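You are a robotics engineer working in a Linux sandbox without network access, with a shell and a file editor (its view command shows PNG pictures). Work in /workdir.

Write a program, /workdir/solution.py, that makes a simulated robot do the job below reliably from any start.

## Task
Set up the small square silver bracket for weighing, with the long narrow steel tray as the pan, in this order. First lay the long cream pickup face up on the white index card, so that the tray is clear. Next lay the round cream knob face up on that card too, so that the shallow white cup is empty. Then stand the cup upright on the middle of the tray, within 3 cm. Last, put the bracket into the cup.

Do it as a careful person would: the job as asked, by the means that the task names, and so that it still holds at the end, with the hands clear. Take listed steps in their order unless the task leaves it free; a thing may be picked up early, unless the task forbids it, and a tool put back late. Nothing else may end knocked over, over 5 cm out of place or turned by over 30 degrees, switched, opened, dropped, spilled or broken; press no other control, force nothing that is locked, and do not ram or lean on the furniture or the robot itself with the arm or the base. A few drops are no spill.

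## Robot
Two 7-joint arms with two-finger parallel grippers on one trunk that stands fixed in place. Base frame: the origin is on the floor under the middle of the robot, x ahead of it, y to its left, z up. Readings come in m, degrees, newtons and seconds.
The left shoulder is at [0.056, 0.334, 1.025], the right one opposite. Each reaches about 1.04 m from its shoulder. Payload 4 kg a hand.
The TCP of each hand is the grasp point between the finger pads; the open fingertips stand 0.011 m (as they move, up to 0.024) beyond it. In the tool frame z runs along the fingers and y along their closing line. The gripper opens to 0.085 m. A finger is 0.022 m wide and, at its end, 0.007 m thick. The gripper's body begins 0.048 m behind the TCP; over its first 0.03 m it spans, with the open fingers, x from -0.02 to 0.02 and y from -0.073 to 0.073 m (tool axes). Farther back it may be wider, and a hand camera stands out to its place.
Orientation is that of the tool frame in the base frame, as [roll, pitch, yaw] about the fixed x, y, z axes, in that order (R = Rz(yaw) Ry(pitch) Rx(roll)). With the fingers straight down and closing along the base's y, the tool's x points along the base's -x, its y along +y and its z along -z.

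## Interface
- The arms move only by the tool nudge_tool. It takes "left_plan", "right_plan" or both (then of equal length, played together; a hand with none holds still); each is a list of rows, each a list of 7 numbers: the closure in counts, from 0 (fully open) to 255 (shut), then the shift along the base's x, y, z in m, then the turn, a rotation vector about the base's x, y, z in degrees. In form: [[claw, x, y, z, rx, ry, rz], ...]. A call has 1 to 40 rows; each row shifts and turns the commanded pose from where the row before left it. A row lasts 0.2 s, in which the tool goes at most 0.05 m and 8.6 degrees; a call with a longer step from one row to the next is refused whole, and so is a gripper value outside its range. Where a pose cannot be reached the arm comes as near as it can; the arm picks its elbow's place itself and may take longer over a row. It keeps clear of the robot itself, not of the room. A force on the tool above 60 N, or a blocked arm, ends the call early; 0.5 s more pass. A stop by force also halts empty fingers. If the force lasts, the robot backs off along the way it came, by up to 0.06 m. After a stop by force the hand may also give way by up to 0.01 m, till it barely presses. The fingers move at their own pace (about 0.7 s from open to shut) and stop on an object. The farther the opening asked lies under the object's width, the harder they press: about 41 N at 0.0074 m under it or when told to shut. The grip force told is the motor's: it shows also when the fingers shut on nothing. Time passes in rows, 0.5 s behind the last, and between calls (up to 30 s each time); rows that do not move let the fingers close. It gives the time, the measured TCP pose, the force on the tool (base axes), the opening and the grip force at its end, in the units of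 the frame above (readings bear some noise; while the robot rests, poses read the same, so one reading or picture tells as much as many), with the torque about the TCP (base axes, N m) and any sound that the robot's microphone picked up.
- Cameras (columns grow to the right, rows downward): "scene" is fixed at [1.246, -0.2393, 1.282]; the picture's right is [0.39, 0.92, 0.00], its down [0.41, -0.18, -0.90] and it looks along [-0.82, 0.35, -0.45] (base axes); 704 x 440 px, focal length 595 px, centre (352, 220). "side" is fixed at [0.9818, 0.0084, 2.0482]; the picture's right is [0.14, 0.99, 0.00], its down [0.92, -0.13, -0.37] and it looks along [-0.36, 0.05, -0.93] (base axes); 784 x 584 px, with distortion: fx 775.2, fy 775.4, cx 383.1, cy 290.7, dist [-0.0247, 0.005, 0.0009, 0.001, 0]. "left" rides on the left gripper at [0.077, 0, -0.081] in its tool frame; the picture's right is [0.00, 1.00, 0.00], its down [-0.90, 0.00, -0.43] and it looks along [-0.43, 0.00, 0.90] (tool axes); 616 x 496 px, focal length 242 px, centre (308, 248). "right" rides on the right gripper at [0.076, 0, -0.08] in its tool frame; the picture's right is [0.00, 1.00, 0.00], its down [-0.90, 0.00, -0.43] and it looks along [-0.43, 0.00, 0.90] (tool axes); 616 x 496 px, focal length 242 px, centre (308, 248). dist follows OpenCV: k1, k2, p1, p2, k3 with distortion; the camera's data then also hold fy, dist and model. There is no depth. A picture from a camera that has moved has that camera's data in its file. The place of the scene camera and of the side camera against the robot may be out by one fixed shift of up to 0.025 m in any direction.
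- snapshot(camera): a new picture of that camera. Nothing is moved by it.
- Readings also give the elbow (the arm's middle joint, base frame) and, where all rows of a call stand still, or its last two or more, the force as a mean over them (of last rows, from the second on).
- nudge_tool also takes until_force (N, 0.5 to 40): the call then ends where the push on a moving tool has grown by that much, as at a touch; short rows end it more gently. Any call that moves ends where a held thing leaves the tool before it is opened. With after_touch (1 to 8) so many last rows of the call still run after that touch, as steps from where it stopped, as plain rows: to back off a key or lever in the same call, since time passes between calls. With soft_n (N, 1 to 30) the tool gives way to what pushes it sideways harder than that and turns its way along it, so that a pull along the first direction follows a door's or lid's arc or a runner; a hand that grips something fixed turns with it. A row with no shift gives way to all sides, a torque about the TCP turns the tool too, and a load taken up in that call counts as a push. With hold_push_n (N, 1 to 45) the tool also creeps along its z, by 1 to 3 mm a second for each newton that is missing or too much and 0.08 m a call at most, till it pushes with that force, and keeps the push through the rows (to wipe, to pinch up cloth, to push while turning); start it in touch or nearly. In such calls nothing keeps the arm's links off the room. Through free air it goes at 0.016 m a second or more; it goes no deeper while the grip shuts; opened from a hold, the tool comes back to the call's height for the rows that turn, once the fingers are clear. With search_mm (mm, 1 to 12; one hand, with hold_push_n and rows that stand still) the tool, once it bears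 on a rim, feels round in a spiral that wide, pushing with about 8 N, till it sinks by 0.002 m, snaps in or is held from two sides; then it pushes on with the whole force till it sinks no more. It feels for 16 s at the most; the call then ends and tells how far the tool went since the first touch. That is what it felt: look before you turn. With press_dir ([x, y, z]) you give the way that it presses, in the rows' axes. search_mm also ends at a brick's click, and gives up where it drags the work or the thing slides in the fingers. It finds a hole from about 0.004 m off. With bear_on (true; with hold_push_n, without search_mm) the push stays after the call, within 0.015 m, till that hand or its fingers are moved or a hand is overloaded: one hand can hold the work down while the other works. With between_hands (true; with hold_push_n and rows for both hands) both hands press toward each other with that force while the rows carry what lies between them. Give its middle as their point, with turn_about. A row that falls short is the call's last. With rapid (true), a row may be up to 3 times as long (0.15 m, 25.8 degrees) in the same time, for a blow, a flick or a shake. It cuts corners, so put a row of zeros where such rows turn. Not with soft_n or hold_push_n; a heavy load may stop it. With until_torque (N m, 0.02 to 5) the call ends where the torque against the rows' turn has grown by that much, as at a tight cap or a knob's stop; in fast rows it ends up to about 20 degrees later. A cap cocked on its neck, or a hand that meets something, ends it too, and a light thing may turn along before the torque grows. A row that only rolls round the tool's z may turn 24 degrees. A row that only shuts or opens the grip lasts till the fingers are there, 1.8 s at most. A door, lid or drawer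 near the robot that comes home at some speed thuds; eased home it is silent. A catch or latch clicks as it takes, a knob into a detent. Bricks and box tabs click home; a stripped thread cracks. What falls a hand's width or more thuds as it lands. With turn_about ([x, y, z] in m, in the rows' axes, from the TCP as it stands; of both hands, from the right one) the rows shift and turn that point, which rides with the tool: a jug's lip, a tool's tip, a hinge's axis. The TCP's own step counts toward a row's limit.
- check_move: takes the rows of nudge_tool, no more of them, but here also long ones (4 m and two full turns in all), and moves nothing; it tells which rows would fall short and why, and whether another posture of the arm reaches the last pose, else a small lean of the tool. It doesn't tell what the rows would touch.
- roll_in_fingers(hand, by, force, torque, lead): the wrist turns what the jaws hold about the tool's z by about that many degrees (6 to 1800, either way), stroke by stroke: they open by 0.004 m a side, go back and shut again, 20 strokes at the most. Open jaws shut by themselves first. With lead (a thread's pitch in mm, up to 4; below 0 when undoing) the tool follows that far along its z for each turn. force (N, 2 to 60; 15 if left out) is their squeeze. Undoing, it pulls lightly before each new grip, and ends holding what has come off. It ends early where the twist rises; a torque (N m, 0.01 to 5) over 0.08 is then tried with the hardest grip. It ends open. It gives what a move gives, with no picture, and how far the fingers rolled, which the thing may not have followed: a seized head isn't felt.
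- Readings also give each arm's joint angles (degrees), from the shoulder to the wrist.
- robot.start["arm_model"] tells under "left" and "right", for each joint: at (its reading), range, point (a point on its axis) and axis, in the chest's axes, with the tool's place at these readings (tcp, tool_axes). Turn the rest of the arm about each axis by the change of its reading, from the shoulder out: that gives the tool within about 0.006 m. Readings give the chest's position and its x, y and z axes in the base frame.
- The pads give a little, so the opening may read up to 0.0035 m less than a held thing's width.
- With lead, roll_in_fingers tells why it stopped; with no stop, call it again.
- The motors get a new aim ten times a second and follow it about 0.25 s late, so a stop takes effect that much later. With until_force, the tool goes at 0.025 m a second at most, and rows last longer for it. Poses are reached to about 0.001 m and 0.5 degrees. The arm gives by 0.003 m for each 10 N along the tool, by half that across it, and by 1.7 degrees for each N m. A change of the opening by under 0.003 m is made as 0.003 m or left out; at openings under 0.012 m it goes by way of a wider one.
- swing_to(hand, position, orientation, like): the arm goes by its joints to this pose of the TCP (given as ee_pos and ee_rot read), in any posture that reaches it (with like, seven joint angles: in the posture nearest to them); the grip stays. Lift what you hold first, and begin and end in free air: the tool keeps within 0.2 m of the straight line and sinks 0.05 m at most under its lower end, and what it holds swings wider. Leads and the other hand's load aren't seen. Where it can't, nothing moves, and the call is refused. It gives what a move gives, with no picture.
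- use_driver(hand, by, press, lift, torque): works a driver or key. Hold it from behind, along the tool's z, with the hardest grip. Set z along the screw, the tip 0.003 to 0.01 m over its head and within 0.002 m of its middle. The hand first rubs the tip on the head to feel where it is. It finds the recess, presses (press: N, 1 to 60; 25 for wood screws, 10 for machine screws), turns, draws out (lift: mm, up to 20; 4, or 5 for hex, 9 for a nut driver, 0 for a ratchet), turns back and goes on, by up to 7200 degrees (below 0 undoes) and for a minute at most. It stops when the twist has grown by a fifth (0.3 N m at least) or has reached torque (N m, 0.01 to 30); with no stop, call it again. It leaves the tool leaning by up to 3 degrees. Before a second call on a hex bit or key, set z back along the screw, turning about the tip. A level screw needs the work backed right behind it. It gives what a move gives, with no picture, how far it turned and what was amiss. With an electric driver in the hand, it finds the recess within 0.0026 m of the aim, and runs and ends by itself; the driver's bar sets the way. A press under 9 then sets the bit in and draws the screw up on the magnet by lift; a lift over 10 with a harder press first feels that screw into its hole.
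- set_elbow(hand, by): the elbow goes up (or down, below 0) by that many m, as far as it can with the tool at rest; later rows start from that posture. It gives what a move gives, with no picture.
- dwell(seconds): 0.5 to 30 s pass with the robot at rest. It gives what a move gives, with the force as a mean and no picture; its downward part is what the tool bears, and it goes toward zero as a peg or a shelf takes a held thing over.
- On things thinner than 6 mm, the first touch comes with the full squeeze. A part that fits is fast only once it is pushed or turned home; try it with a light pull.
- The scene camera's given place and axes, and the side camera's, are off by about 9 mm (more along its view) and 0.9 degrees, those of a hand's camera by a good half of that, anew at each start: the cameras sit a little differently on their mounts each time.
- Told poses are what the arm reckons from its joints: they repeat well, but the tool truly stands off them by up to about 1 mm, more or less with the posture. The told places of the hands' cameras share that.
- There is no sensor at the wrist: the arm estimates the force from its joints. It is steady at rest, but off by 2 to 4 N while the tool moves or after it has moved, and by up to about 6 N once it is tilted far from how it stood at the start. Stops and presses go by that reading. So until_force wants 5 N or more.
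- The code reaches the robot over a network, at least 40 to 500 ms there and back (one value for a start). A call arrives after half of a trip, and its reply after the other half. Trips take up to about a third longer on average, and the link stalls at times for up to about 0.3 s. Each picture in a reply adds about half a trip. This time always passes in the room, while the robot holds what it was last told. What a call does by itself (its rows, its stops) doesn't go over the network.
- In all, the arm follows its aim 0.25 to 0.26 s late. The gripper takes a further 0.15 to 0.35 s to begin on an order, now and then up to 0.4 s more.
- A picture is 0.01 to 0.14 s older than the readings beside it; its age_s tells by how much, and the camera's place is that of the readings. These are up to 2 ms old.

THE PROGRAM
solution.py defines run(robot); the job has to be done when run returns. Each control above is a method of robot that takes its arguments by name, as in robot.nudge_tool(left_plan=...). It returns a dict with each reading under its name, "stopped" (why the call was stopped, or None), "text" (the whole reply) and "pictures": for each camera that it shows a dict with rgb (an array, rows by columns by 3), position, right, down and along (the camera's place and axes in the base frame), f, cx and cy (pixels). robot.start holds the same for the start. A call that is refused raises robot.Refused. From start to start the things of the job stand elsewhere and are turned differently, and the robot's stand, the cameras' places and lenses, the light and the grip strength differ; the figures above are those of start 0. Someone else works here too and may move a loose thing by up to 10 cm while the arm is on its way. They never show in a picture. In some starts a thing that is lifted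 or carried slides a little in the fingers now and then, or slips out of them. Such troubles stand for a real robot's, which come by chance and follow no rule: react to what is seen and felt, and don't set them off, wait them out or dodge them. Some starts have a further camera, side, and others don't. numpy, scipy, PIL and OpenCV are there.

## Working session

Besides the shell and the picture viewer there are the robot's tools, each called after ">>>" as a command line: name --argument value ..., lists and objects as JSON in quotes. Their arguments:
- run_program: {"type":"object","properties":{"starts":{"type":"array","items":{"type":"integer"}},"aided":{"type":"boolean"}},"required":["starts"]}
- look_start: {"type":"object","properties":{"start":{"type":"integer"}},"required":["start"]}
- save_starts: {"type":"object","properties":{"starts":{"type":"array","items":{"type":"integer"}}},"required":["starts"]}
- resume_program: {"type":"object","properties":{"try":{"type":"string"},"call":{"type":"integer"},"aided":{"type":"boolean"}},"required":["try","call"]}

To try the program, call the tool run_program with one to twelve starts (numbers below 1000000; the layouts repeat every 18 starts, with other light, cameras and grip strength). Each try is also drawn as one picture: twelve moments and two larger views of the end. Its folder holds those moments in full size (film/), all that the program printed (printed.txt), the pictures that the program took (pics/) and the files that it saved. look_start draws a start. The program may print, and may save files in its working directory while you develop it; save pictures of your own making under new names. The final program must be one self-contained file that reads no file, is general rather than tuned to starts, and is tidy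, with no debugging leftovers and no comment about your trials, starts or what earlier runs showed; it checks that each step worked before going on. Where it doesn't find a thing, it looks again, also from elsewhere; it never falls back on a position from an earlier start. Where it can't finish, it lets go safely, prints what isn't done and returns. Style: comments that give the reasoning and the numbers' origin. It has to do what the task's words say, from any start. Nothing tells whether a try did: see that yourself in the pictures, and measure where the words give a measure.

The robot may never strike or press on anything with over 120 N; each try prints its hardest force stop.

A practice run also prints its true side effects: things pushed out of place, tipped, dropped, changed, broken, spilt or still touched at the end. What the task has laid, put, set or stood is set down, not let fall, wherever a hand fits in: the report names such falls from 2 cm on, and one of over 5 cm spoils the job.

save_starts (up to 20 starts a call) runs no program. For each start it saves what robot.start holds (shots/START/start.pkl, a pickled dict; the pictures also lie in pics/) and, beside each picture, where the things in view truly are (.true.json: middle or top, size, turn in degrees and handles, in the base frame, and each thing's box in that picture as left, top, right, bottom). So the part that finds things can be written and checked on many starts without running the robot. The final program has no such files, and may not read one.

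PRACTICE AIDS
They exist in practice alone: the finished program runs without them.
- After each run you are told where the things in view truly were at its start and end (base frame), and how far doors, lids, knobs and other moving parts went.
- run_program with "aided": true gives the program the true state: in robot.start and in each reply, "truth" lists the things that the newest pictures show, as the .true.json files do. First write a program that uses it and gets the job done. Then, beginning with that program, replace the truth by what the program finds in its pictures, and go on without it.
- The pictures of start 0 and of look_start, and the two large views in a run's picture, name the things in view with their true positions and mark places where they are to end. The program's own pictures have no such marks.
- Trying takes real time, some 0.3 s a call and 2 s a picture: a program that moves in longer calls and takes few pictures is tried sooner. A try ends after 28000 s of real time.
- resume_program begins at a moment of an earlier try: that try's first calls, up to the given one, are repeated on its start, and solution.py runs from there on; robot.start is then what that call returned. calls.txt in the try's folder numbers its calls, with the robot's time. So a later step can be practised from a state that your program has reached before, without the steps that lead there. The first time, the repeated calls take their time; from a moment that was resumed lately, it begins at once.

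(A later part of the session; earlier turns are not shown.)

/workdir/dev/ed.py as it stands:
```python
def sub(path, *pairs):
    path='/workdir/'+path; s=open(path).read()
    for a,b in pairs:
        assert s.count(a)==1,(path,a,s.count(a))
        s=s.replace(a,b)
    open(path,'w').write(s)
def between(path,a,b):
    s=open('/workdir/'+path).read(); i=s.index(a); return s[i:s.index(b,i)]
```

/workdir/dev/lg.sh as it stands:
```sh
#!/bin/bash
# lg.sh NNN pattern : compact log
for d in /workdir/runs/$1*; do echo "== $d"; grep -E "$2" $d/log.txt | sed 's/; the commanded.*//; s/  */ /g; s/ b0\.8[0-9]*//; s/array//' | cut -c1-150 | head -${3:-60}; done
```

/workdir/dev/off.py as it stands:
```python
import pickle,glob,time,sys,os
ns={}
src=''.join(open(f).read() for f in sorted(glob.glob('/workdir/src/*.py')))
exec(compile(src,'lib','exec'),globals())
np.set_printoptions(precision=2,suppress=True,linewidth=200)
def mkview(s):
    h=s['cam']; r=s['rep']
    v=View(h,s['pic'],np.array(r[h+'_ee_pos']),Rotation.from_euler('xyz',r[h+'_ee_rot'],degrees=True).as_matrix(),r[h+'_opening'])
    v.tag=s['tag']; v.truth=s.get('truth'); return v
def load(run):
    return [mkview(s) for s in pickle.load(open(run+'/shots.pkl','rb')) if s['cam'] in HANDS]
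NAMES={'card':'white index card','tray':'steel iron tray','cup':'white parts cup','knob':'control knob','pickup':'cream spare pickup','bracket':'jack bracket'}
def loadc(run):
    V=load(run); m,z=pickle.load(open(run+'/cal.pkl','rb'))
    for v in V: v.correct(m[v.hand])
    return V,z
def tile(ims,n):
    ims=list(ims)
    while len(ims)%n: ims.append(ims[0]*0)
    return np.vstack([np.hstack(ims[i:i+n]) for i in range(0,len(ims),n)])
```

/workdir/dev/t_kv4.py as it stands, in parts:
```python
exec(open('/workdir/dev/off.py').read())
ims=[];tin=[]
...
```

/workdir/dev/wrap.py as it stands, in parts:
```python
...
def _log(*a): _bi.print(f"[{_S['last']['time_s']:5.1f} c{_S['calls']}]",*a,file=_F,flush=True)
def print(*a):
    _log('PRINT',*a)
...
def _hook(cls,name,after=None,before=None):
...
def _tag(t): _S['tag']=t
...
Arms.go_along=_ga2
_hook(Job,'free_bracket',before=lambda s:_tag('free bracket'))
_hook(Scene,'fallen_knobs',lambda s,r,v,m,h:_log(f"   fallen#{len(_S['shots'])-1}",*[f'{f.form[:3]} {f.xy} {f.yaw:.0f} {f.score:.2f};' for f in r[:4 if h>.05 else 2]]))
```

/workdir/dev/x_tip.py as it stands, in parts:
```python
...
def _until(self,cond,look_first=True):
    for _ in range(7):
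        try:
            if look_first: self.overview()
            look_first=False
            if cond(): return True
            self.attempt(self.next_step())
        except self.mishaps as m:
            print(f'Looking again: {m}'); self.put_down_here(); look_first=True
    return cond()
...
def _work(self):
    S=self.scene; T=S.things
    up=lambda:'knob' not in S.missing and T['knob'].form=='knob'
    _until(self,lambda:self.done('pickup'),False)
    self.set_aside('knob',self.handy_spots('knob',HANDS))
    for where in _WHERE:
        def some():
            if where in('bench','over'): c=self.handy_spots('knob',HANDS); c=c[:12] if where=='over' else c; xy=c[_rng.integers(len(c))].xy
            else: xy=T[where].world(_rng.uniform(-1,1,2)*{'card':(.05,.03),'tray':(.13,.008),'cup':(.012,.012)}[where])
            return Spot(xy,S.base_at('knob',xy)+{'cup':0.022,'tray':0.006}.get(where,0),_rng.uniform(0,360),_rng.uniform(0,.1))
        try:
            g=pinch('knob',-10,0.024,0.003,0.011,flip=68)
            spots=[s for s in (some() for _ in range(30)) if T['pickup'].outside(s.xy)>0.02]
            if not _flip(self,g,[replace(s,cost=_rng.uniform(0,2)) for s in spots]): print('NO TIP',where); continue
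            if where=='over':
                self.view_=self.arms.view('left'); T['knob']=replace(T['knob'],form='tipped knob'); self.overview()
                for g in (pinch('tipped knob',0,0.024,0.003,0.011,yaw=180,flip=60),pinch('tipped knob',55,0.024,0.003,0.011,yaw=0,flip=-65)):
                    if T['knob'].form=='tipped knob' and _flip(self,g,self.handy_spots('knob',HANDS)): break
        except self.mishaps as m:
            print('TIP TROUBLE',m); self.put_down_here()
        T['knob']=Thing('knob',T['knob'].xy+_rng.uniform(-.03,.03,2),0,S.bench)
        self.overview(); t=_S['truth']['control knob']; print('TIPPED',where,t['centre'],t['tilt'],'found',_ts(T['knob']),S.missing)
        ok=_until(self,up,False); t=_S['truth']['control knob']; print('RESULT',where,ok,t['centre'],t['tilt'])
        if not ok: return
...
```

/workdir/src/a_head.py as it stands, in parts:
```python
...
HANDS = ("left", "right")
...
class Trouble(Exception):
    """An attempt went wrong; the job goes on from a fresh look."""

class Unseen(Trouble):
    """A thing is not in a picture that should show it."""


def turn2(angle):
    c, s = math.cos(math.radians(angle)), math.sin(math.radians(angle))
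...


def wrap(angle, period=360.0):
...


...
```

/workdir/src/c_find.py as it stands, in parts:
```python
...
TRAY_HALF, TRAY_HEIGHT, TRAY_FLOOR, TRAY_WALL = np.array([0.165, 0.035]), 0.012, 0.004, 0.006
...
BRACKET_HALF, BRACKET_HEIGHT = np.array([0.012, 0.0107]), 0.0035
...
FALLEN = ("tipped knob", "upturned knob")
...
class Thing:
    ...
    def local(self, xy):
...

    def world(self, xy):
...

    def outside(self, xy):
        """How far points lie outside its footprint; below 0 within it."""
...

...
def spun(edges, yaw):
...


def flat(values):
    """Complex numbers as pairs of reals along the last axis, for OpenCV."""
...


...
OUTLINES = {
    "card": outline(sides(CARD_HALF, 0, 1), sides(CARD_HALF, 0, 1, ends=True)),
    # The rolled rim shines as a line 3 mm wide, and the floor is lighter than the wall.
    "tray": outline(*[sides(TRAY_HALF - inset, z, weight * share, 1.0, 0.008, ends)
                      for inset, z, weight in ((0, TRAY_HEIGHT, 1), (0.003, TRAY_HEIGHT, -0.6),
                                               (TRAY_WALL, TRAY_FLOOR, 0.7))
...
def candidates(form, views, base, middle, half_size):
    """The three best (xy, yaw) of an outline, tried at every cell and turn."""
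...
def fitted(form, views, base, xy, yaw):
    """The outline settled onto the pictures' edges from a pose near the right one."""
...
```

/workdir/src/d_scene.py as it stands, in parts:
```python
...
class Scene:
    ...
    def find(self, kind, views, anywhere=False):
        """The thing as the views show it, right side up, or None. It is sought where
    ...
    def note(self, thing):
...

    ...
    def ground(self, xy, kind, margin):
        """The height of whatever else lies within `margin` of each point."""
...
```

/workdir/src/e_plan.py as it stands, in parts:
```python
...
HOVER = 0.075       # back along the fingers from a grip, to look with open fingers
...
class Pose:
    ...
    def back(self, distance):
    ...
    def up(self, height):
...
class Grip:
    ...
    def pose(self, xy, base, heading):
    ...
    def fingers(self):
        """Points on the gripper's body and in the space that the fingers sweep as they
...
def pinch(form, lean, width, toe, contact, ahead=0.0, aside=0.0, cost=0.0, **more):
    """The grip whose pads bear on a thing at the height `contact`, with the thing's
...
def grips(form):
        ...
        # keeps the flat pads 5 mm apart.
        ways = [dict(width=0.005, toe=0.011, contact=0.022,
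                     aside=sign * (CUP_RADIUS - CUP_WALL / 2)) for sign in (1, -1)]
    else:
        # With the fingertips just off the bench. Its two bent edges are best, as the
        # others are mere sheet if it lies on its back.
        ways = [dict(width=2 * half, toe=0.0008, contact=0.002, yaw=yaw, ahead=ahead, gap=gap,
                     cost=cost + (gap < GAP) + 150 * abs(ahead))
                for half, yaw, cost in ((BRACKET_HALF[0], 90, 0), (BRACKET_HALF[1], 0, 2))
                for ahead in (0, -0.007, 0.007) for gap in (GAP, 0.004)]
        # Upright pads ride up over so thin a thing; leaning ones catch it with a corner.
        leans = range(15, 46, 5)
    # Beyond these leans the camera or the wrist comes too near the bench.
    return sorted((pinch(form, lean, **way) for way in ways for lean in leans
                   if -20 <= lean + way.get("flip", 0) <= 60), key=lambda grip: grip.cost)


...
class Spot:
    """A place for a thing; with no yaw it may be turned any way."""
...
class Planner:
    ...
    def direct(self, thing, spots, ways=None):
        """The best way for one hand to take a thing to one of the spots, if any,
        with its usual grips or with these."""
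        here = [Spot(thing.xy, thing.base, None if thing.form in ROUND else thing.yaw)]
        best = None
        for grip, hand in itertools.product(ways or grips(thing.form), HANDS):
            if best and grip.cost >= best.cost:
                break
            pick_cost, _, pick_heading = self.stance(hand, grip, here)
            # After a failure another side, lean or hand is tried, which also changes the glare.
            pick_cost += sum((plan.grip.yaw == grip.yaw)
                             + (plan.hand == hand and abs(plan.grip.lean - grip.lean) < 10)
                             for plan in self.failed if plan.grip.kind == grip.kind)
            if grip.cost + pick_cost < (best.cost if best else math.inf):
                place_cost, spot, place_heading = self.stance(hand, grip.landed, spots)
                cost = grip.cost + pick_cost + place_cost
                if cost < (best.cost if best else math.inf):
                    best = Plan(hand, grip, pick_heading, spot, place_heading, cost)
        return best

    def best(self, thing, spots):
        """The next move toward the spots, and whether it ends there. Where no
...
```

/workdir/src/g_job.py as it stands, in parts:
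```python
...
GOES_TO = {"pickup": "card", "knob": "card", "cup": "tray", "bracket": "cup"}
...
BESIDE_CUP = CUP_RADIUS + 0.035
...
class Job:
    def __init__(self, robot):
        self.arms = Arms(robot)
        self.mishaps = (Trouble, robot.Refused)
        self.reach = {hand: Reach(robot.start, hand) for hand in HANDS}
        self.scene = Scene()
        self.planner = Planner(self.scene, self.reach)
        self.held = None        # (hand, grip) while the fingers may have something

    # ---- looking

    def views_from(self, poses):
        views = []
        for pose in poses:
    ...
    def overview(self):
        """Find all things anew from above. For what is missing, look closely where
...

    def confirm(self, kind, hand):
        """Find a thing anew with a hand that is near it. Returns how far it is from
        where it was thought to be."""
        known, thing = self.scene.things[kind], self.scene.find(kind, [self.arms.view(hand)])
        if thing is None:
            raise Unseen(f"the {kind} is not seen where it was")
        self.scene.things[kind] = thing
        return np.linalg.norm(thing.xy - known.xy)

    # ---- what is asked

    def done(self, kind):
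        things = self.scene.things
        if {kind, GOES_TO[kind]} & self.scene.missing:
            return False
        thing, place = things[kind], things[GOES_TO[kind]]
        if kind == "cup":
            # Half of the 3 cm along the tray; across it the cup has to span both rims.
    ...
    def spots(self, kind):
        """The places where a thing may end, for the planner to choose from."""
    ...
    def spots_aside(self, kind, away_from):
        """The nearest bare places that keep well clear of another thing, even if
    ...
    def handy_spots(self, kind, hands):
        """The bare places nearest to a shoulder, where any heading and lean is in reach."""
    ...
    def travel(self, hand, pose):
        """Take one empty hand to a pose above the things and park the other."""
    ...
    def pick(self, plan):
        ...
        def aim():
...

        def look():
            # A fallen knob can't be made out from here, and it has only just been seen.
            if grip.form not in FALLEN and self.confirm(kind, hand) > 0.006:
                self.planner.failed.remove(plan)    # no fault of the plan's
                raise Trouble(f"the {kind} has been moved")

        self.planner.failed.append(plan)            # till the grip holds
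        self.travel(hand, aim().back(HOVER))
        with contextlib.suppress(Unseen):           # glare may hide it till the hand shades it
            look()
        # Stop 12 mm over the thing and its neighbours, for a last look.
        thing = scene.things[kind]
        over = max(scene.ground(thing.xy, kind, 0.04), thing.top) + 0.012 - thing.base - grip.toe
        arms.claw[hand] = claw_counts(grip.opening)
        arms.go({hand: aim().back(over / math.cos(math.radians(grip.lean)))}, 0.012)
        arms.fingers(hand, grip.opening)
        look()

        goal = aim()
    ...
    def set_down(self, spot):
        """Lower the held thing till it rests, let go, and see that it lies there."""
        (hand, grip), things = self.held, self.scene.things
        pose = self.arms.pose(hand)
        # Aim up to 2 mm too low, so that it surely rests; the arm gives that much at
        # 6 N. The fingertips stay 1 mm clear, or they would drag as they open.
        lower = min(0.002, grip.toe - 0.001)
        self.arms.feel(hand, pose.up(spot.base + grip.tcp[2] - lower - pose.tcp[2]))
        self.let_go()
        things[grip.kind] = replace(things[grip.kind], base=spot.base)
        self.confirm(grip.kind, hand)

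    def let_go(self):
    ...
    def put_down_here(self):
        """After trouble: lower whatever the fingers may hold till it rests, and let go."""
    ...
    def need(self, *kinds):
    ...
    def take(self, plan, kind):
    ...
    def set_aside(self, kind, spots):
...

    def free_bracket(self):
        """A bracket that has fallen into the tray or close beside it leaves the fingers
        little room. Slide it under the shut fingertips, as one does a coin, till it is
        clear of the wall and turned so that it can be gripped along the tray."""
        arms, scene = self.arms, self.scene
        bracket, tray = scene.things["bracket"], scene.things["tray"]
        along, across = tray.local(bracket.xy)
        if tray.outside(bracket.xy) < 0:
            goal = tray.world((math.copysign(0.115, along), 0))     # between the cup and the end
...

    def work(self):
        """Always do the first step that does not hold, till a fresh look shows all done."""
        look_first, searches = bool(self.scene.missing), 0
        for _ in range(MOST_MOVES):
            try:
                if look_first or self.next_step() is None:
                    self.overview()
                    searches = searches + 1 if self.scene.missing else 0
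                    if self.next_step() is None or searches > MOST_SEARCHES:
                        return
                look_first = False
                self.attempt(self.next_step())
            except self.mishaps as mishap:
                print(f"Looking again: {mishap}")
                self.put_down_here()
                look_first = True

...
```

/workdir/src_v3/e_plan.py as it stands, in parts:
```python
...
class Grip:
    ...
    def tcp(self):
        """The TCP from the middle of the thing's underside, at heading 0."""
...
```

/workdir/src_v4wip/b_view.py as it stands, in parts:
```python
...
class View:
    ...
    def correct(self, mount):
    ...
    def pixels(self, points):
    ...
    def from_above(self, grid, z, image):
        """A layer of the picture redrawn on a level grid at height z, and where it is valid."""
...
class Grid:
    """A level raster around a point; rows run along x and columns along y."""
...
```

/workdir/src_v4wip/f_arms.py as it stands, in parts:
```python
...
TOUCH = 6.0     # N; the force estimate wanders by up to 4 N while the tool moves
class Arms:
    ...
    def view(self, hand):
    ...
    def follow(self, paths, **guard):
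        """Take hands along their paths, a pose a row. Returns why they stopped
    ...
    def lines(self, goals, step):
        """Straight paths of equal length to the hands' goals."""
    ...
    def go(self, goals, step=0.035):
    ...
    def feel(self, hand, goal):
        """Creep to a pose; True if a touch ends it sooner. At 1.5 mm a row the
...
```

View /workdir/pics/show.png

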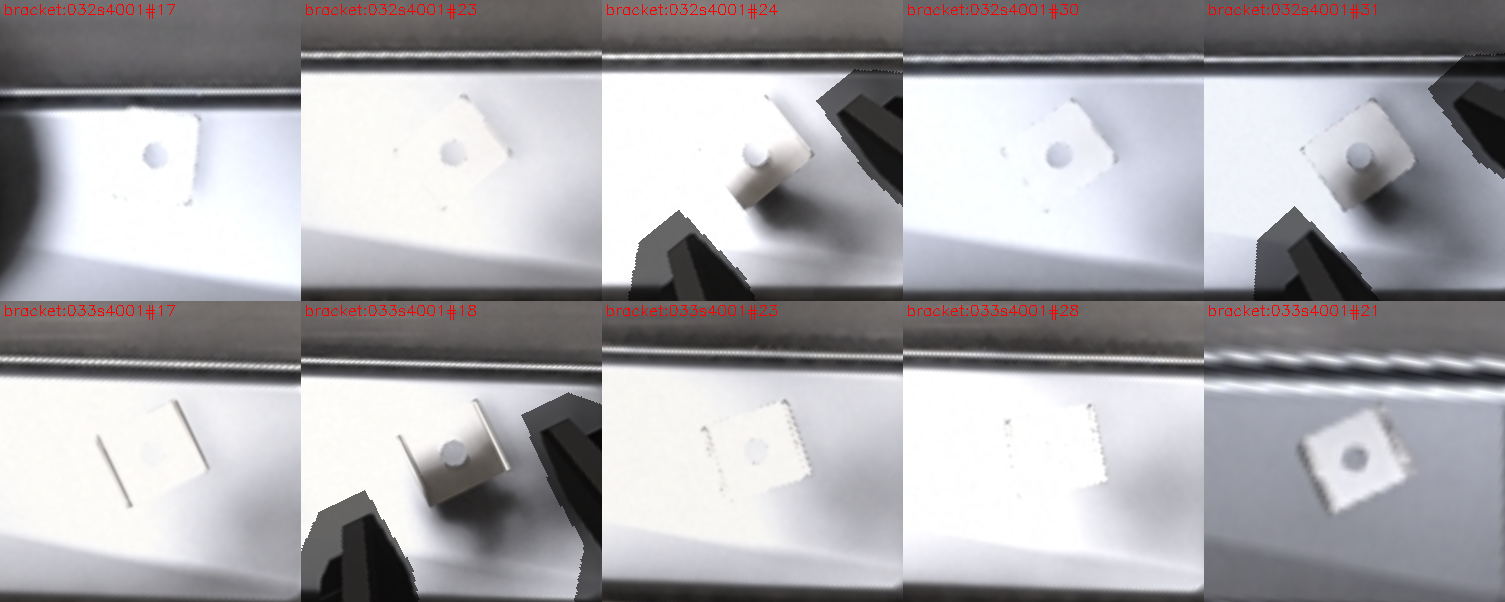

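```bash
cd /workdir; python3 - <<'E'
exec(open('dev/ed.py').read())
old=between('src/g_job.py','    def free_bracket(','    def work(')
new='''    def room_for_bracket(self):
        """Where the bracket has fallen so near the tray's wall that the fingers can't
        get at its bent edges: the place to slide it to. Else None."""
        self.need("bracket")
        bracket, tray = self.scene.things["bracket"], self.scene.things["tray"]
        along, across = tray.local(bracket.xy)
        if tray.outside(bracket.xy) < 0:
            # On the middle line, halfway between the cup and the tray's end.
            xy = tray.world((math.copysign(0.115, along), 0))
            cramped = abs(across) > 0.008 or abs(wrap(bracket.yaw - tray.yaw, 180)) > 45
        else:
            xy = tray.world((along, math.copysign(TRAY_HALF[1] + 0.045, across)))
            cramped = (tray.outside(bracket.xy) < 0.025
                       and self.scene.ground(xy, "bracket", 0.025) == self.scene.bench)
        return Spot(xy, bracket.base, tray.yaw) if cramped else None

    def slide_bracket(self, spot):
        """Draw the bracket to a spot under the shut fingertips, as one does a coin."""
        arms, bracket, tray = self.arms, self.scene.things["bracket"], self.scene.things["tray"]
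        # Press 6 mm off its middle, away from the wall, on which it may be leaning.
        xy = max((bracket.xy + turn2(tray.yaw) @ (0, step) for step in (-0.006, 0, 0.006)),
                 key=tray.off_solid)
        presses = [pinch("bracket", lean, 0.0, BRACKET_HEIGHT, BRACKET_HEIGHT, yaw=yaw, gap=0.0)
                   for lean in (15, 25, 35) for yaw in (0, 45, 90, 135)]
        plan = self.planner.direct(replace(bracket, xy=xy), [spot], presses)
        if plan is None:
            raise Trouble("no hand can slide the bracket clear of the tray's wall")
        hand, start = plan.hand, plan.grip.pose(xy, bracket.base, plan.pick_heading)
        self.travel(hand, start.back(HOVER))
        arms.fingers(hand, 0.0)
        arms.go({hand: start.up(TRAY_HEIGHT)}, 0.012)
        if arms.feel(hand, start.up(-0.008)):
            end = plan.grip.pose(spot.xy, spot.base, plan.place_heading)
            arms.follow(arms.lines({hand: end.up(arms.pose(hand).tcp[2] - end.tcp[2])}, 0.004),
                        hold_push_n=TOUCH, press_dir=[0, 0, -1])
        self.overview()

    def attempt(self, kind):
        """One move toward a step's goal."""
        things = self.scene.things
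        self.need(GOES_TO[kind])
        place, bracket = things[GOES_TO[kind]], things.get("bracket")
        # A bracket that has fallen beside the cup or under it can't be got at. So the
        # cup makes way for it, and it is cleared off before the cup comes back.
        apart = np.linalg.norm(bracket.xy - place.xy) if bracket else math.inf
        in_the_way = kind == "cup" and apart < BESIDE_CUP + 0.01 and not self.done("bracket")
        if kind == "bracket" and apart < BESIDE_CUP:
            self.set_aside("cup", self.spots_aside("cup", bracket))
        elif (kind == "bracket" or in_the_way) and self.room_for_bracket():
            self.slide_bracket(self.room_for_bracket())
        elif in_the_way:
            self.set_aside("bracket", self.spots_aside("bracket", place))
        elif kind in things and things[kind].form in FALLEN:
            self.set_aside(kind, self.handy_spots(kind, HANDS))
        else:
            self.need(kind)
            plan, final = self.planner.best(things[kind], self.spots(kind))
            self.take(plan, kind)
            (self.deliver if final else self.set_down)(plan.spot)

'''
sub('src/g_job.py',(old,new),
('''        self.held = None
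        self.withdraw(hand)

    def withdraw(self, hand):
        """Draw a hand back and open it wide, so that it sees what it has left."""
''','''        self.held = None
'''),
(between('src/g_job.py','    def confirm(','    # ---- what is asked'),'''    def sees(self, kind, hand):
        """Find a thing anew with a hand that is near it; False if it does not show."""
        thing = self.scene.find(kind, [self.arms.view(hand)])
        if thing:
            self.scene.note(thing)
        return bool(thing)

'''),
(between('src/g_job.py','        def look():','        # Stop 12 mm over'),'''        def look():
            # Metal in glare or a fallen knob may not show from here. Then the
            # overview's place has to do, and the grip tells whether it was right.
            expected = scene.things[kind].xy
            if self.sees(kind, hand) and np.linalg.norm(scene.things[kind].xy - expected) > 0.006:
                self.planner.failed.remove(plan)    # no fault of the plan's
                raise Trouble(f"the {kind} has been moved")

        self.planner.failed.append(plan)            # till the grip holds
        self.travel(hand, aim().back(HOVER))
        look()
'''),
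('''        self.confirm(grip.kind, hand)
''','''        if not self.sees(grip.kind, hand):
            raise Trouble(f"the {grip.kind} is not seen upright where it was set down")
'''))
sub('src/a_head.py',('''class Unseen(Trouble):
    """A thing is not in a picture that should show it."""


''',''))
sub('dev/wrap.py',("_hook(Job,'free_bracket',before=lambda s:_tag('free bracket'))","_hook(Job,'slide_bracket',before=lambda s,p:(_tag('slide'),_log('PRINT(slide)',p.xy)))"))
E
grep -n "confirm" src/*.py; python3 dev/build.py dev
```

```text
(no output)
```

>>> resume_program --try "028_start4001" --call 131 --aided true

```text
start 4001: the program ran to its end; ended at 484 s after 108 calls; force stops 0; side effects: none; picture: runs/034_start4001/film.png
truly, at the start (base frame, m): cream spare pickup middle [0.697, 0.094, 0.811], turned -73.0 degrees; white index card middle [0.705, -0.14, 0.8], turned -90.0 degrees; control knob middle [0.725, 0.38, 0.81], turned -90.0 degrees; white parts cup middle [0.725, 0.38, 0.815], turned -90.0 degrees; steel iron tray top [0.705, 0.13, 0.804], turned -90.0 degrees; jack bracket middle [0.739, -0.244, 0.802], turned -35.0 degrees; steel iron tray middle [0.705, 0.13, 0.806], turned -90.0 degrees
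truly, at the end (base frame, m): cream spare pickup middle [0.69, -0.134, 0.808], turned -81.0 degrees; white index card middle [0.705, -0.14, 0.8], turned -90.0 degrees; control knob middle [0.726, -0.107, 0.806], turned -75.0 degrees; white parts cup middle [0.705, 0.132, 0.827], turned -94.0 degrees; steel iron tray top [0.706, 0.13, 0.804], turned -90.0 degrees; jack bracket middle [0.703, 0.131, 0.818], turned 125.0 degrees
truly, parts that move: ink pad lid turns from 0 (shut) to 115 (open) degrees: -0 at the start, -0 to -0 on the way, -0 at the end; third tuning peg turns from 0 (shut) to 360 (open) degrees: 0 at the start, 0 to 0 on the way, 0 at the end; third string post turns from 0 (shut) to 360 (open) degrees: 0 at the start, 0 to 0 on the way, 0 at the end; second tuning peg turns from 0 (shut) to 360 (open) degrees: 0 at the start, 0 to 0 on the way, 0 at the end
```

>>> resume_program --try "028_start4001" --call 251 --aided true

```text
start 4001: the program ran to its end; ended at 784 s after 118 calls; force stops 0; side effects: none; picture: runs/035_start4001/film.png
truly, at the start (base frame, m): cream spare pickup middle [0.697, 0.094, 0.811], turned -73.0 degrees; white index card middle [0.705, -0.14, 0.8], turned -90.0 degrees; control knob middle [0.725, 0.38, 0.81], turned -90.0 degrees; white parts cup middle [0.725, 0.38, 0.815], turned -90.0 degrees; steel iron tray top [0.705, 0.13, 0.804], turned -90.0 degrees; jack bracket middle [0.739, -0.244, 0.802], turned -35.0 degrees; steel iron tray middle [0.705, 0.13, 0.806], turned -90.0 degrees
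truly, at the end (base frame, m): cream spare pickup middle [0.69, -0.134, 0.808], turned -81.0 degrees; white index card middle [0.705, -0.14, 0.8], turned -90.0 degrees; control knob middle [0.726, -0.107, 0.806], turned -75.0 degrees; white parts cup middle [0.7, 0.134, 0.827], turned -96.0 degrees; steel iron tray top [0.7, 0.133, 0.804], turned -92.0 degrees; jack bracket middle [0.699, 0.134, 0.818], turned -53.0 degrees
truly, parts that move: ink pad lid turns from 0 (shut) to 115 (open) degrees: -0 at the start, -0 to -0 on the way, -0 at the end; third tuning peg turns from 0 (shut) to 360 (open) degrees: 0 at the start, 0 to 0 on the way, 0 at the end; control plate tone knob turns from 0 (shut) to 300 (open) degrees: 0 at the start, 0 to 0 on the way, 0 at the end; third string post turns from 0 (shut) to 360 (open) degrees: 0 at the start, 0 to 0 on the way, 0 at the end; second tuning peg turns from 0 (shut) to 360 (open) degrees: 0 at the start, 0 to 0 on the way, 0 at the end
```

```bash
cd /workdir; for r in 034 035; do dev/lg.sh $r "PLAN|grip|PRINT|TRUE|route|TEXT|Error" 25; done
```

```text
== /workdir/runs/034_start4001
[362.1 c41] PRINT(slide) [0.704 0.013]
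[376.6 c46] TRUE MOVE jack bracket [0.728, 0.053, 0.81] 152.0 -> [0.722, 0.052, 0.806] 171.0 tilt 0
[383.2 c53] PRINT(slide) [0.7037 0.014 ]
[400.1 c59] TRUE MOVE jack bracket [0.722, 0.051, 0.806] 171.0 -> [0.714, 0.014, 0.806] 123.0 tilt 0
[406.9 c66] PLAN True ('right', 'bracket', 'lean', 25, 'toe', 0.0008, 'yaw', 90, 'gap', 0.008, 'h', 32, 36, ([0.7025, 0.131 ]), 3.5)
[426.7 c75] grip 0.0242 39.7 [0.7048 0.0089 0.8311]
[426.7 c75] route 10 x 0.705 0.705 0.696 h 26 50 50 50
[428.1 c76] PRINT Looking again: stopped in row 5 (right hand): the held thing left the tool
[438.8 c85] PLAN True ('right', 'bracket', 'lean', 25, 'toe', 0.0008, 'yaw', 90, 'gap', 0.008, 'h', 34, 36, ([0.7031, 0.1313]), 2.34)
[457.9 c94] grip 0.0242 40.4 [0.708 0.0111 0.8315]
[457.9 c94] route 10 x 0.708 0.708 0.702 h 26 50 50 50
[461.0 c95] grip 0.0242 40.1 [0.7019 0.1302 0.8765]
[483.9 c108] PRINT All four steps are done.
== /workdir/runs/035_start4001
[648.0 c43] PRINT(slide) [0.6949 0.0177]
[662.3 c48] TRUE MOVE jack bracket [0.713, 0.044, 0.806] -26.0 -> [0.703, 0.015, 0.806] -71.0 tilt 180
[668.9 c55] PLAN True ('right', 'bracket', 'lean', 25, 'toe', 0.0008, 'yaw', 90, 'gap', 0.008, 'h', 19, 36, ([0.6976, 0.1344]), 2.2)
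[687.8 c64] grip 0.0242 39.5 [0.7026 0.0145 0.8317]
[687.8 c64] route 10 x 0.703 0.703 0.697 h 28 50 50 50
[690.0 c65] PRINT Looking again: stopped in row 9 (right hand): the held thing left the tool
[699.2 c74] PLAN True ('left', 'bracket', 'lean', 20, 'toe', 0.0008, 'yaw', 0, 'gap', 0.008, 'h', -16, -17, ([0.6978, 0.1343]), 3.18)
[723.1 c83] grip 0.0101 0.0 [0.7834 0.026 0.8267]
[723.1 c83] PRINT Looking again: the bracket is not squarely between the fingers
[733.8 c92] PLAN True ('right', 'bracket', 'lean', 35, 'toe', 0.0008, 'yaw', 90, 'gap', 0.008, 'h', 74, 36, ([0.698 , 0.1344]), 3.86)
[752.5 c101] grip 0.0242 40.3 [0.785 0.0392 0.827 ]
[752.5 c101] route 11 x 0.785 0.785 0.694 h 25 49 50 50
[756.1 c102] grip 0.0242 39.7 [0.6935 0.1311 0.8753]
[784.0 c118] PRINT All four steps are done.
```

```bash
cd /workdir; python3 - <<'E'
exec(open('dev/ed.py').read())
sub('src/e_plan.py',('(BRACKET_HALF[1], 0, 2))','(BRACKET_HALF[1], 0, 4))'),('sum((plan.grip.yaw == grip.yaw)\n','sum(2 * (plan.grip.yaw == grip.yaw)\n'))
sub('dev/x_tip.py',("    self.set_aside('knob',self.handy_spots('knob',HANDS))\n    for where in _WHERE:\n","""    for where in _WHERE:
        if T['knob'].base>S.bench+.001 or T['knob'].xy[0]>0.66:
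            try: self.set_aside('knob',self.handy_spots('knob',HANDS))
            except self.mishaps as m: print('TIP TROUBLE',m); self.put_down_here(); _until(self,up)
"""),("for _ in range(7):","for _ in range(5):"),
("self.view_=self.arms.view('left'); T['knob']=replace(T['knob'],form='tipped knob'); self.overview()","self.overview()"))
E
python3 dev/build.py dev x_tip
```

```text
(no output)
```

>>> run_program --starts '[4000,4002,4007]' --aided true

```text
start 4000: the program ran to its end; ended at 783 s after 590 calls; force stops 0; side effects: knob tipped; picture: runs/036_start4000/film.png
truly, at the start (base frame, m): cream spare pickup middle [0.605, 0.067, 0.811], turned 117.0 degrees; white index card middle [0.605, -0.19, 0.8], turned -90.0 degrees; control knob middle [0.625, 0.33, 0.81], turned -90.0 degrees; white parts cup middle [0.625, 0.33, 0.815], turned -90.0 degrees; steel iron tray top [0.605, 0.08, 0.804], turned -90.0 degrees; jack bracket middle [0.65, -0.29, 0.802], turned -114.0 degrees; steel iron tray middle [0.605, 0.08, 0.806], turned -90.0 degrees; nine volt battery middle [0.705, -0.172, 0.808], turned -90.0 degrees
truly, at the end (base frame, m): cream spare pickup middle [0.616, -0.178, 0.808], turned 90.0 degrees; white index card middle [0.602, -0.187, 0.8], turned -90.0 degrees; control knob middle [0.582, -0.347, 0.81], turned -21.0 degrees; white parts cup middle [0.625, 0.33, 0.815], turned -90.0 degrees; steel iron tray top [0.605, 0.08, 0.804], turned -90.0 degrees; jack bracket middle [0.65, -0.29, 0.802], turned -114.0 degrees; nine volt battery middle [0.705, -0.172, 0.808], turned -90.0 degrees
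truly, parts that move: third tuning peg turns from 0 (shut) to 360 (open) degrees: 0 at the start, 0 to 0 on the way, 0 at the end; second tuning peg turns from 0 (shut) to 360 (open) degrees: 0 at the start, 0 to 0 on the way, 0 at the end; first tuning peg turns from 0 (shut) to 360 (open) degrees: 0 at the start, 0 to 0 on the way, 0 at the end; third string post turns from 0 (shut) to 360 (open) degrees: 0 at the start, 0 to 0 on the way, 0 at the end; second string post turns from 0 (shut) to 360 (open) degrees: 0 at the start, 0 to 0 on the way, 0 at the end; ink pad lid turns from 0 (shut) to 115 (open) degrees: -0 at the start, -0 to -0 on the way, -0 at the end; first string post turns from 0 (shut) to 360 (open) degrees: 0 at the start, 0 to 0 on the way, 0 at the end; sixth string post turns from 0 (shut) to 360 (open) degrees: -0 at the start, -0 to -0 on the way, -0 at the end

start 4002: the program ran to its end; ended at 756 s after 437 calls; force stops 0; side effects: none; picture: runs/036_start4002/film.png
truly, at the start (base frame, m): cream spare pickup middle [0.649, 0.132, 0.811], turned 87.0 degrees; white index card middle [0.655, -0.24, 0.8], turned -90.0 degrees; control knob middle [0.675, 0.28, 0.81], turned -90.0 degrees; white parts cup middle [0.675, 0.28, 0.815], turned -90.0 degrees; steel iron tray top [0.655, 0.03, 0.804], turned -90.0 degrees; jack bracket middle [0.723, -0.275, 0.802], turned 116.0 degrees; steel iron tray middle [0.655, 0.03, 0.806], turned -90.0 degrees
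truly, at the end (base frame, m): cream spare pickup middle [0.669, -0.228, 0.808], turned 88.0 degrees; white index card middle [0.654, -0.236, 0.8], turned -91.0 degrees; control knob middle [0.67, 0.275, 0.81], turned -175.0 degrees; white parts cup middle [0.675, 0.28, 0.815], turned -90.0 degrees; steel iron tray top [0.655, 0.03, 0.804], turned -90.0 degrees; jack bracket middle [0.723, -0.275, 0.802], turned 116.0 degrees; nine volt battery middle [0.755, -0.222, 0.808], turned -90.0 degrees
truly, parts that move: third tuning peg turns from 0 (shut) to 360 (open) degrees: 0 at the start, 0 to 0 on the way, 0 at the end; second tuning peg turns from 0 (shut) to 360 (open) degrees: 0 at the start, 0 to 0 on the way, 0 at the end; third string post turns from 0 (shut) to 360 (open) degrees: 0 at the start, 0 to 0 on the way, 0 at the end; second string post turns from 0 (shut) to 360 (open) degrees: 0 at the start, 0 to 0 on the way, 0 at the end; first tuning peg turns from 0 (shut) to 360 (open) degrees: 0 at the start, 0 to 0 on the way, 0 at the end; first string post turns from 0 (shut) to 360 (open) degrees: 0 at the start, 0 to 0 on the way, 0 at the end; fourth string post turns from 0 (shut) to 360 (open) degrees: -0 at the start, -0 to -0 on the way, -0 at the end; fifth string post turns from 0 (shut) to 360 (open) degrees: -0 at the start, -0 to -0 on the way, -0 at the end

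start 4007: the program ran to its end; ended at 761 s after 445 calls; force stops 0; side effects: knob tipped; picture: runs/036_start4007/film.png
truly, at the start (base frame, m): cream spare pickup middle [0.655, -0.05, 0.811], turned -90.0 degrees; white index card middle [0.655, -0.24, 0.8], turned -90.0 degrees; control knob middle [0.675, 0.28, 0.81], turned -90.0 degrees; white parts cup middle [0.675, 0.28, 0.815], turned -90.0 degrees; steel iron tray top [0.655, 0.03, 0.804], turned -90.0 degrees; jack bracket middle [0.815, -0.241, 0.802], turned -30.0 degrees; steel iron tray middle [0.655, 0.03, 0.806], turned -90.0 degrees; nine volt battery middle [0.755, -0.222, 0.808], turned -90.0 degrees
truly, at the end (base frame, m): cream spare pickup middle [0.667, -0.231, 0.808], turned -91.0 degrees; white index card middle [0.653, -0.238, 0.8], turned -91.0 degrees; control knob middle [0.621, -0.214, 0.81], turned 29.0 degrees; white parts cup middle [0.675, 0.28, 0.815], turned -90.0 degrees; steel iron tray top [0.655, 0.03, 0.804], turned -90.0 degrees; jack bracket middle [0.815, -0.241, 0.802], turned -30.0 degrees; nine volt battery middle [0.755, -0.222, 0.808], turned -90.0 degrees
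truly, parts that move: third tuning peg turns from 0 (shut) to 360 (open) degrees: 0 at the start, 0 to 0 on the way, 0 at the end; second tuning peg turns from 0 (shut) to 360 (open) degrees: 0 at the start, 0 to 0 on the way, 0 at the end; third string post turns from 0 (shut) to 360 (open) degrees: 0 at the start, 0 to 0 on the way, 0 at the end; first tuning peg turns from 0 (shut) to 360 (open) degrees: 0 at the start, 0 to 0 on the way, 0 at the end; second string post turns from 0 (shut) to 360 (open) degrees: 0 at the start, 0 to 0 on the way, 0 at the end; sixth string post turns from 0 (shut) to 360 (open) degrees: -0 at the start, -0 to -0 on the way, -0 at the end; sixth tuning peg turns from 0 (shut) to 360 (open) degrees: -0 at the start, -0 to -0 on the way, -0 at the end; ink pad lid turns from 0 (shut) to 115 (open) degrees: -0 at the start, -0 to -0 on the way, -0 at the end
```

```bash
cd /workdir; dev/lg.sh 036 "PRINT [^(]|TEXT|Error" 40
```

```text
== /workdir/runs/036_start4000
[208.7 c108] PRINT TIPPED bench [0.638, 0.491, 0.81] 76 found tipped knob [0.6388 0.4948] 103 b0.7999 sc0.54 seen1.00 | err [0.8 3.8] dz2.9 yaw0 tilt7
[208.7 c108] PRINT right left tipped knob lean 0 flip 55 h 103 10 [0.579 0.429] 5.0
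[234.0 c121] PRINT RESULT bench True [0.574, 0.426, 0.806] 0
[306.5 c172] PRINT TIPPED card [0.583, -0.153, 0.81] 76 found tipped knob [ 0.5818 -0.1542] 196 b0.7999 sc0.61 seen1.00 | err [-1.2 -1.2] dz2.9 yaw0 t
[306.5 c172] PRINT right right tipped knob lean 40 flip -55 h 16 2 [ 0.579 -0.321] 6.8
[330.7 c185] PRINT RESULT card True [0.58, -0.32, 0.806] 0
[421.2 c262] PRINT right right tipped knob lean 0 flip 60 h 73 -8 [ 0.579 -0.411] 2.9
[431.6 c268] PRINT TIP TROUBLE the knob has been moved
[501.9 c333] PRINT TIPPED over [0.582, -0.347, 0.81] 76 found knob [ 0.5563 -0.3411] 0 b0.7999 sc0.00 seen0.00 | err [-25.7 5.9] dz2.9 yaw0 tilt76 {'k
[501.9 c333] PRINT Looking again: the knob has not been found
[571.4 c397] PRINT Looking again: the knob has not been found
[641.1 c461] PRINT Looking again: the knob has not been found
[709.0 c525] PRINT Looking again: the knob has not been found
[779.4 c589] PRINT Looking again: the knob has not been found
[779.4 c589] PRINT RESULT over False [0.582, -0.347, 0.81] 76
[783.2 c590] PRINT Not done: lay the knob face up on the card; stand the cup on the middle of the tray; put the bracket into the cup
== /workdir/runs/036_start4002
[ 99.5 c40] PRINT Looking again: stopped in row 5 (right hand): the held thing left the tool
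[281.9 c153] PRINT TIPPED bench [0.668, 0.552, 0.81] 76 found knob [0.6754 0.5262] 0 sc0.00 seen0.00 | err [ 7.4 -25.8] dz8.2 yaw0 tilt76 {'knob'}
[281.9 c153] PRINT Looking again: the knob has not been found
[352.0 c215] PRINT Looking again: the knob has not been found
[398.5 c250] PRINT right left tipped knob lean 0 flip 55 h 130 3 [0.639 0.369] 5.4
[429.2 c263] PRINT RESULT bench True [0.637, 0.362, 0.806] 0
[520.1 c315] PRINT TIPPED card [0.626, -0.271, 0.81] 76 found tipped knob [ 0.6263 -0.2703] 2 sc0.52 seen0.99 | err [0.3 0.7] dz7.2 yaw0 tilt76 set()
[520.1 c315] PRINT right right tipped knob lean 0 flip 55 h 2 -2 [ 0.639 -0.351] 2.9
[546.1 c328] PRINT RESULT card True [0.639, -0.353, 0.806] 180
[594.5 c354] PRINT TIPPED over [0.618, -0.46, 0.806] 0 found knob [ 0.6169 -0.4588] 0 sc0.85 seen1.00 | err [-1.1 1.2] dz0.2 yaw0 tilt0 set()
[594.5 c354] PRINT RESULT over True [0.618, -0.46, 0.806] 0
[674.8 c403] PRINT TIPPED tray [0.655, 0.077, 0.814] 76 found tipped knob [0.6545 0.0769] 187 sc0.64 seen1.00 | err [-0.5 -0.1] dz6.2 yaw0 tilt76 set(
[674.8 c403] PRINT right right tipped knob lean 35 flip -55 h 7 -62 [ 0.639 -0.351] 6.1
[710.5 c417] PRINT RESULT tray True [0.642, -0.351, 0.806] 0
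[746.8 c436] PRINT TIPPED cup [0.67, 0.275, 0.81] 0 found knob [0.6692 0.274 ] 0 sc0.68 seen1.00 | err [-0.8 -1. ] dz0.2 yaw0 tilt0 set()
[746.8 c436] PRINT RESULT cup True [0.67, 0.275, 0.81] 0
[756.3 c437] PRINT Not done: lay the knob face up on the card; stand the cup on the middle of the tray; put the bracket into the cup
== /workdir/runs/036_start4007
[ 92.5 c37] PRINT Looking again: the pickup has been moved
[203.4 c92] PRINT TIPPED bench [0.672, 0.484, 0.81] 76 found knob [0.6694 0.479 ] 0 sc0.50 seen1.00 | err [-2.6 -5. ] dz3.5 yaw0 tilt76 set()
[203.4 c92] PRINT RESULT bench True [0.672, 0.484, 0.81] 76
[235.8 c100] PRINT TIP TROUBLE the knob is not squarely between the fingers
[391.4 c188] PRINT TIPPED card [0.621, -0.214, 0.81] 76 found knob [ 0.617 -0.2501] 0 sc0.00 seen0.00 | err [ -4. -36.1] dz6.5 yaw0 tilt76 {'knob'}
[391.4 c188] PRINT Looking again: the knob has not been found
[482.3 c252] PRINT Looking again: the knob has not been found
[574.6 c316] PRINT Looking again: the knob has not been found
[666.0 c380] PRINT Looking again: the knob has not been found
[756.9 c444] PRINT Looking again: the knob has not been found
[756.9 c444] PRINT RESULT card False [0.621, -0.214, 0.81] 76
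[761.2 c445] PRINT Not done: lay the knob face up on the card; stand the cup on the middle of the tray; put the bracket into the cup
```

```bash
cd /workdir
cat > dev/mk_knobset.py <<'E'
exec(open('/workdir/dev/off.py').read())
out=[]
for r in sys.argv[1:]:
  for d in sorted(glob.glob('/workdir/runs/'+r+'*')):
    S=[s for s in pickle.load(open(d+'/shots.pkl','rb')) if s['cam'] in HANDS]; m,z=pickle.load(open(d+'/cal.pkl','rb')); seen=set()
    for i,s in enumerate(S):
        T=(s.get('truth') or {}).get('control knob')
        if not T or s['tag'].startswith('carry'): continue
        p=np.array(T['centre']); e=np.array(s['pic']['position'])-p; D=np.linalg.norm(e); a=math.degrees(math.acos(e[2]/D))
        key=(round(D,2),*np.round(e[:2]/0.02),*np.round(p,2),T['tilt']//20)
        if D>0.25 or a>40 or key in seen or (T['tilt']<30 and sum(o['run']==d and o['tilt']<30 for o in out)>=5): continue
        v=mkview(s); v.correct(m[v.hand]); uv=v.pixels(p)
        if not(20<uv[0]<596 and 20<uv[1]<476) or not v.open_sight[int(uv[1]),int(uv[0])]: continue
        seen.add(key); s=dict(s); s['pic']=dict(s['pic'])
        out.append(dict(run=d,i=i,s=s,m=m[v.hand],z=z,a=a,D=D,p=p,tilt=T['tilt'],yaw=T['yaw']))
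pickle.dump(out,open('/workdir/dev/knobset.pkl','wb'))
print(len(out),[sum(lo<=o['tilt']<hi for o in out) for lo,hi in((0,30),(30,120),(120,181))])
E
python3 dev/mk_knobset.py 027_start3001 027_start3003 027_start3005 029 036
cat > dev/t_kv5.py <<'E'
exec(open('/workdir/dev/off.py').read())
K=pickle.load(open('/workdir/dev/knobset.pkl','rb')); ims=[];tin=[];seen=set()
for n,o in enumerate(K):
    key=(o['run'],*np.round(o['p'],2))
    if not(30<o['tilt']<120 and o['a']<9) or key in seen: continue
    seen.add(key); v=mkview(o['s']); v.correct(o['m']); p=o['p']; base=p[2]-.81+o['z']
    g=Grid(p[:2],0.02,0.02/90); im=v.from_above(g,p[2],v.rgb)[0][:181,:181,::-1].copy()
    f=max((fitted('tipped knob',[v],base,xy,yaw) for xy,yaw in candidates('tipped knob',[v],base,p[:2],0.005)),key=lambda f:f.score)
    t=v.from_above(g,p[2],v.tones)[0][...,1]; t=np.dstack([np.clip(128+(t-np.median(t))*400,0,255).astype(np.uint8)[:181,:181]]*3)
    for q in (f.xy+flat(spun(OUTLINES['tipped knob'],f.yaw)[:,:1])-g.origin)/g.cell: cv2.circle(t,(int(q[1]),int(q[0])),1,(0,0,255),-1)
    cv2.putText(im,f"{n} a{o['a']:.0f} s{f.score:.2f} y{wrap(f.yaw):.0f} T{o['yaw']:.0f}",(2,12),0,0.42,(0,0,255),1); ims.append(np.vstack([im,t]))
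cv2.imwrite('/workdir/pics/show.png',tile(ims,7))
E
python3 dev/t_kv5.py
```

```text
141 [36, 96, 9]
```

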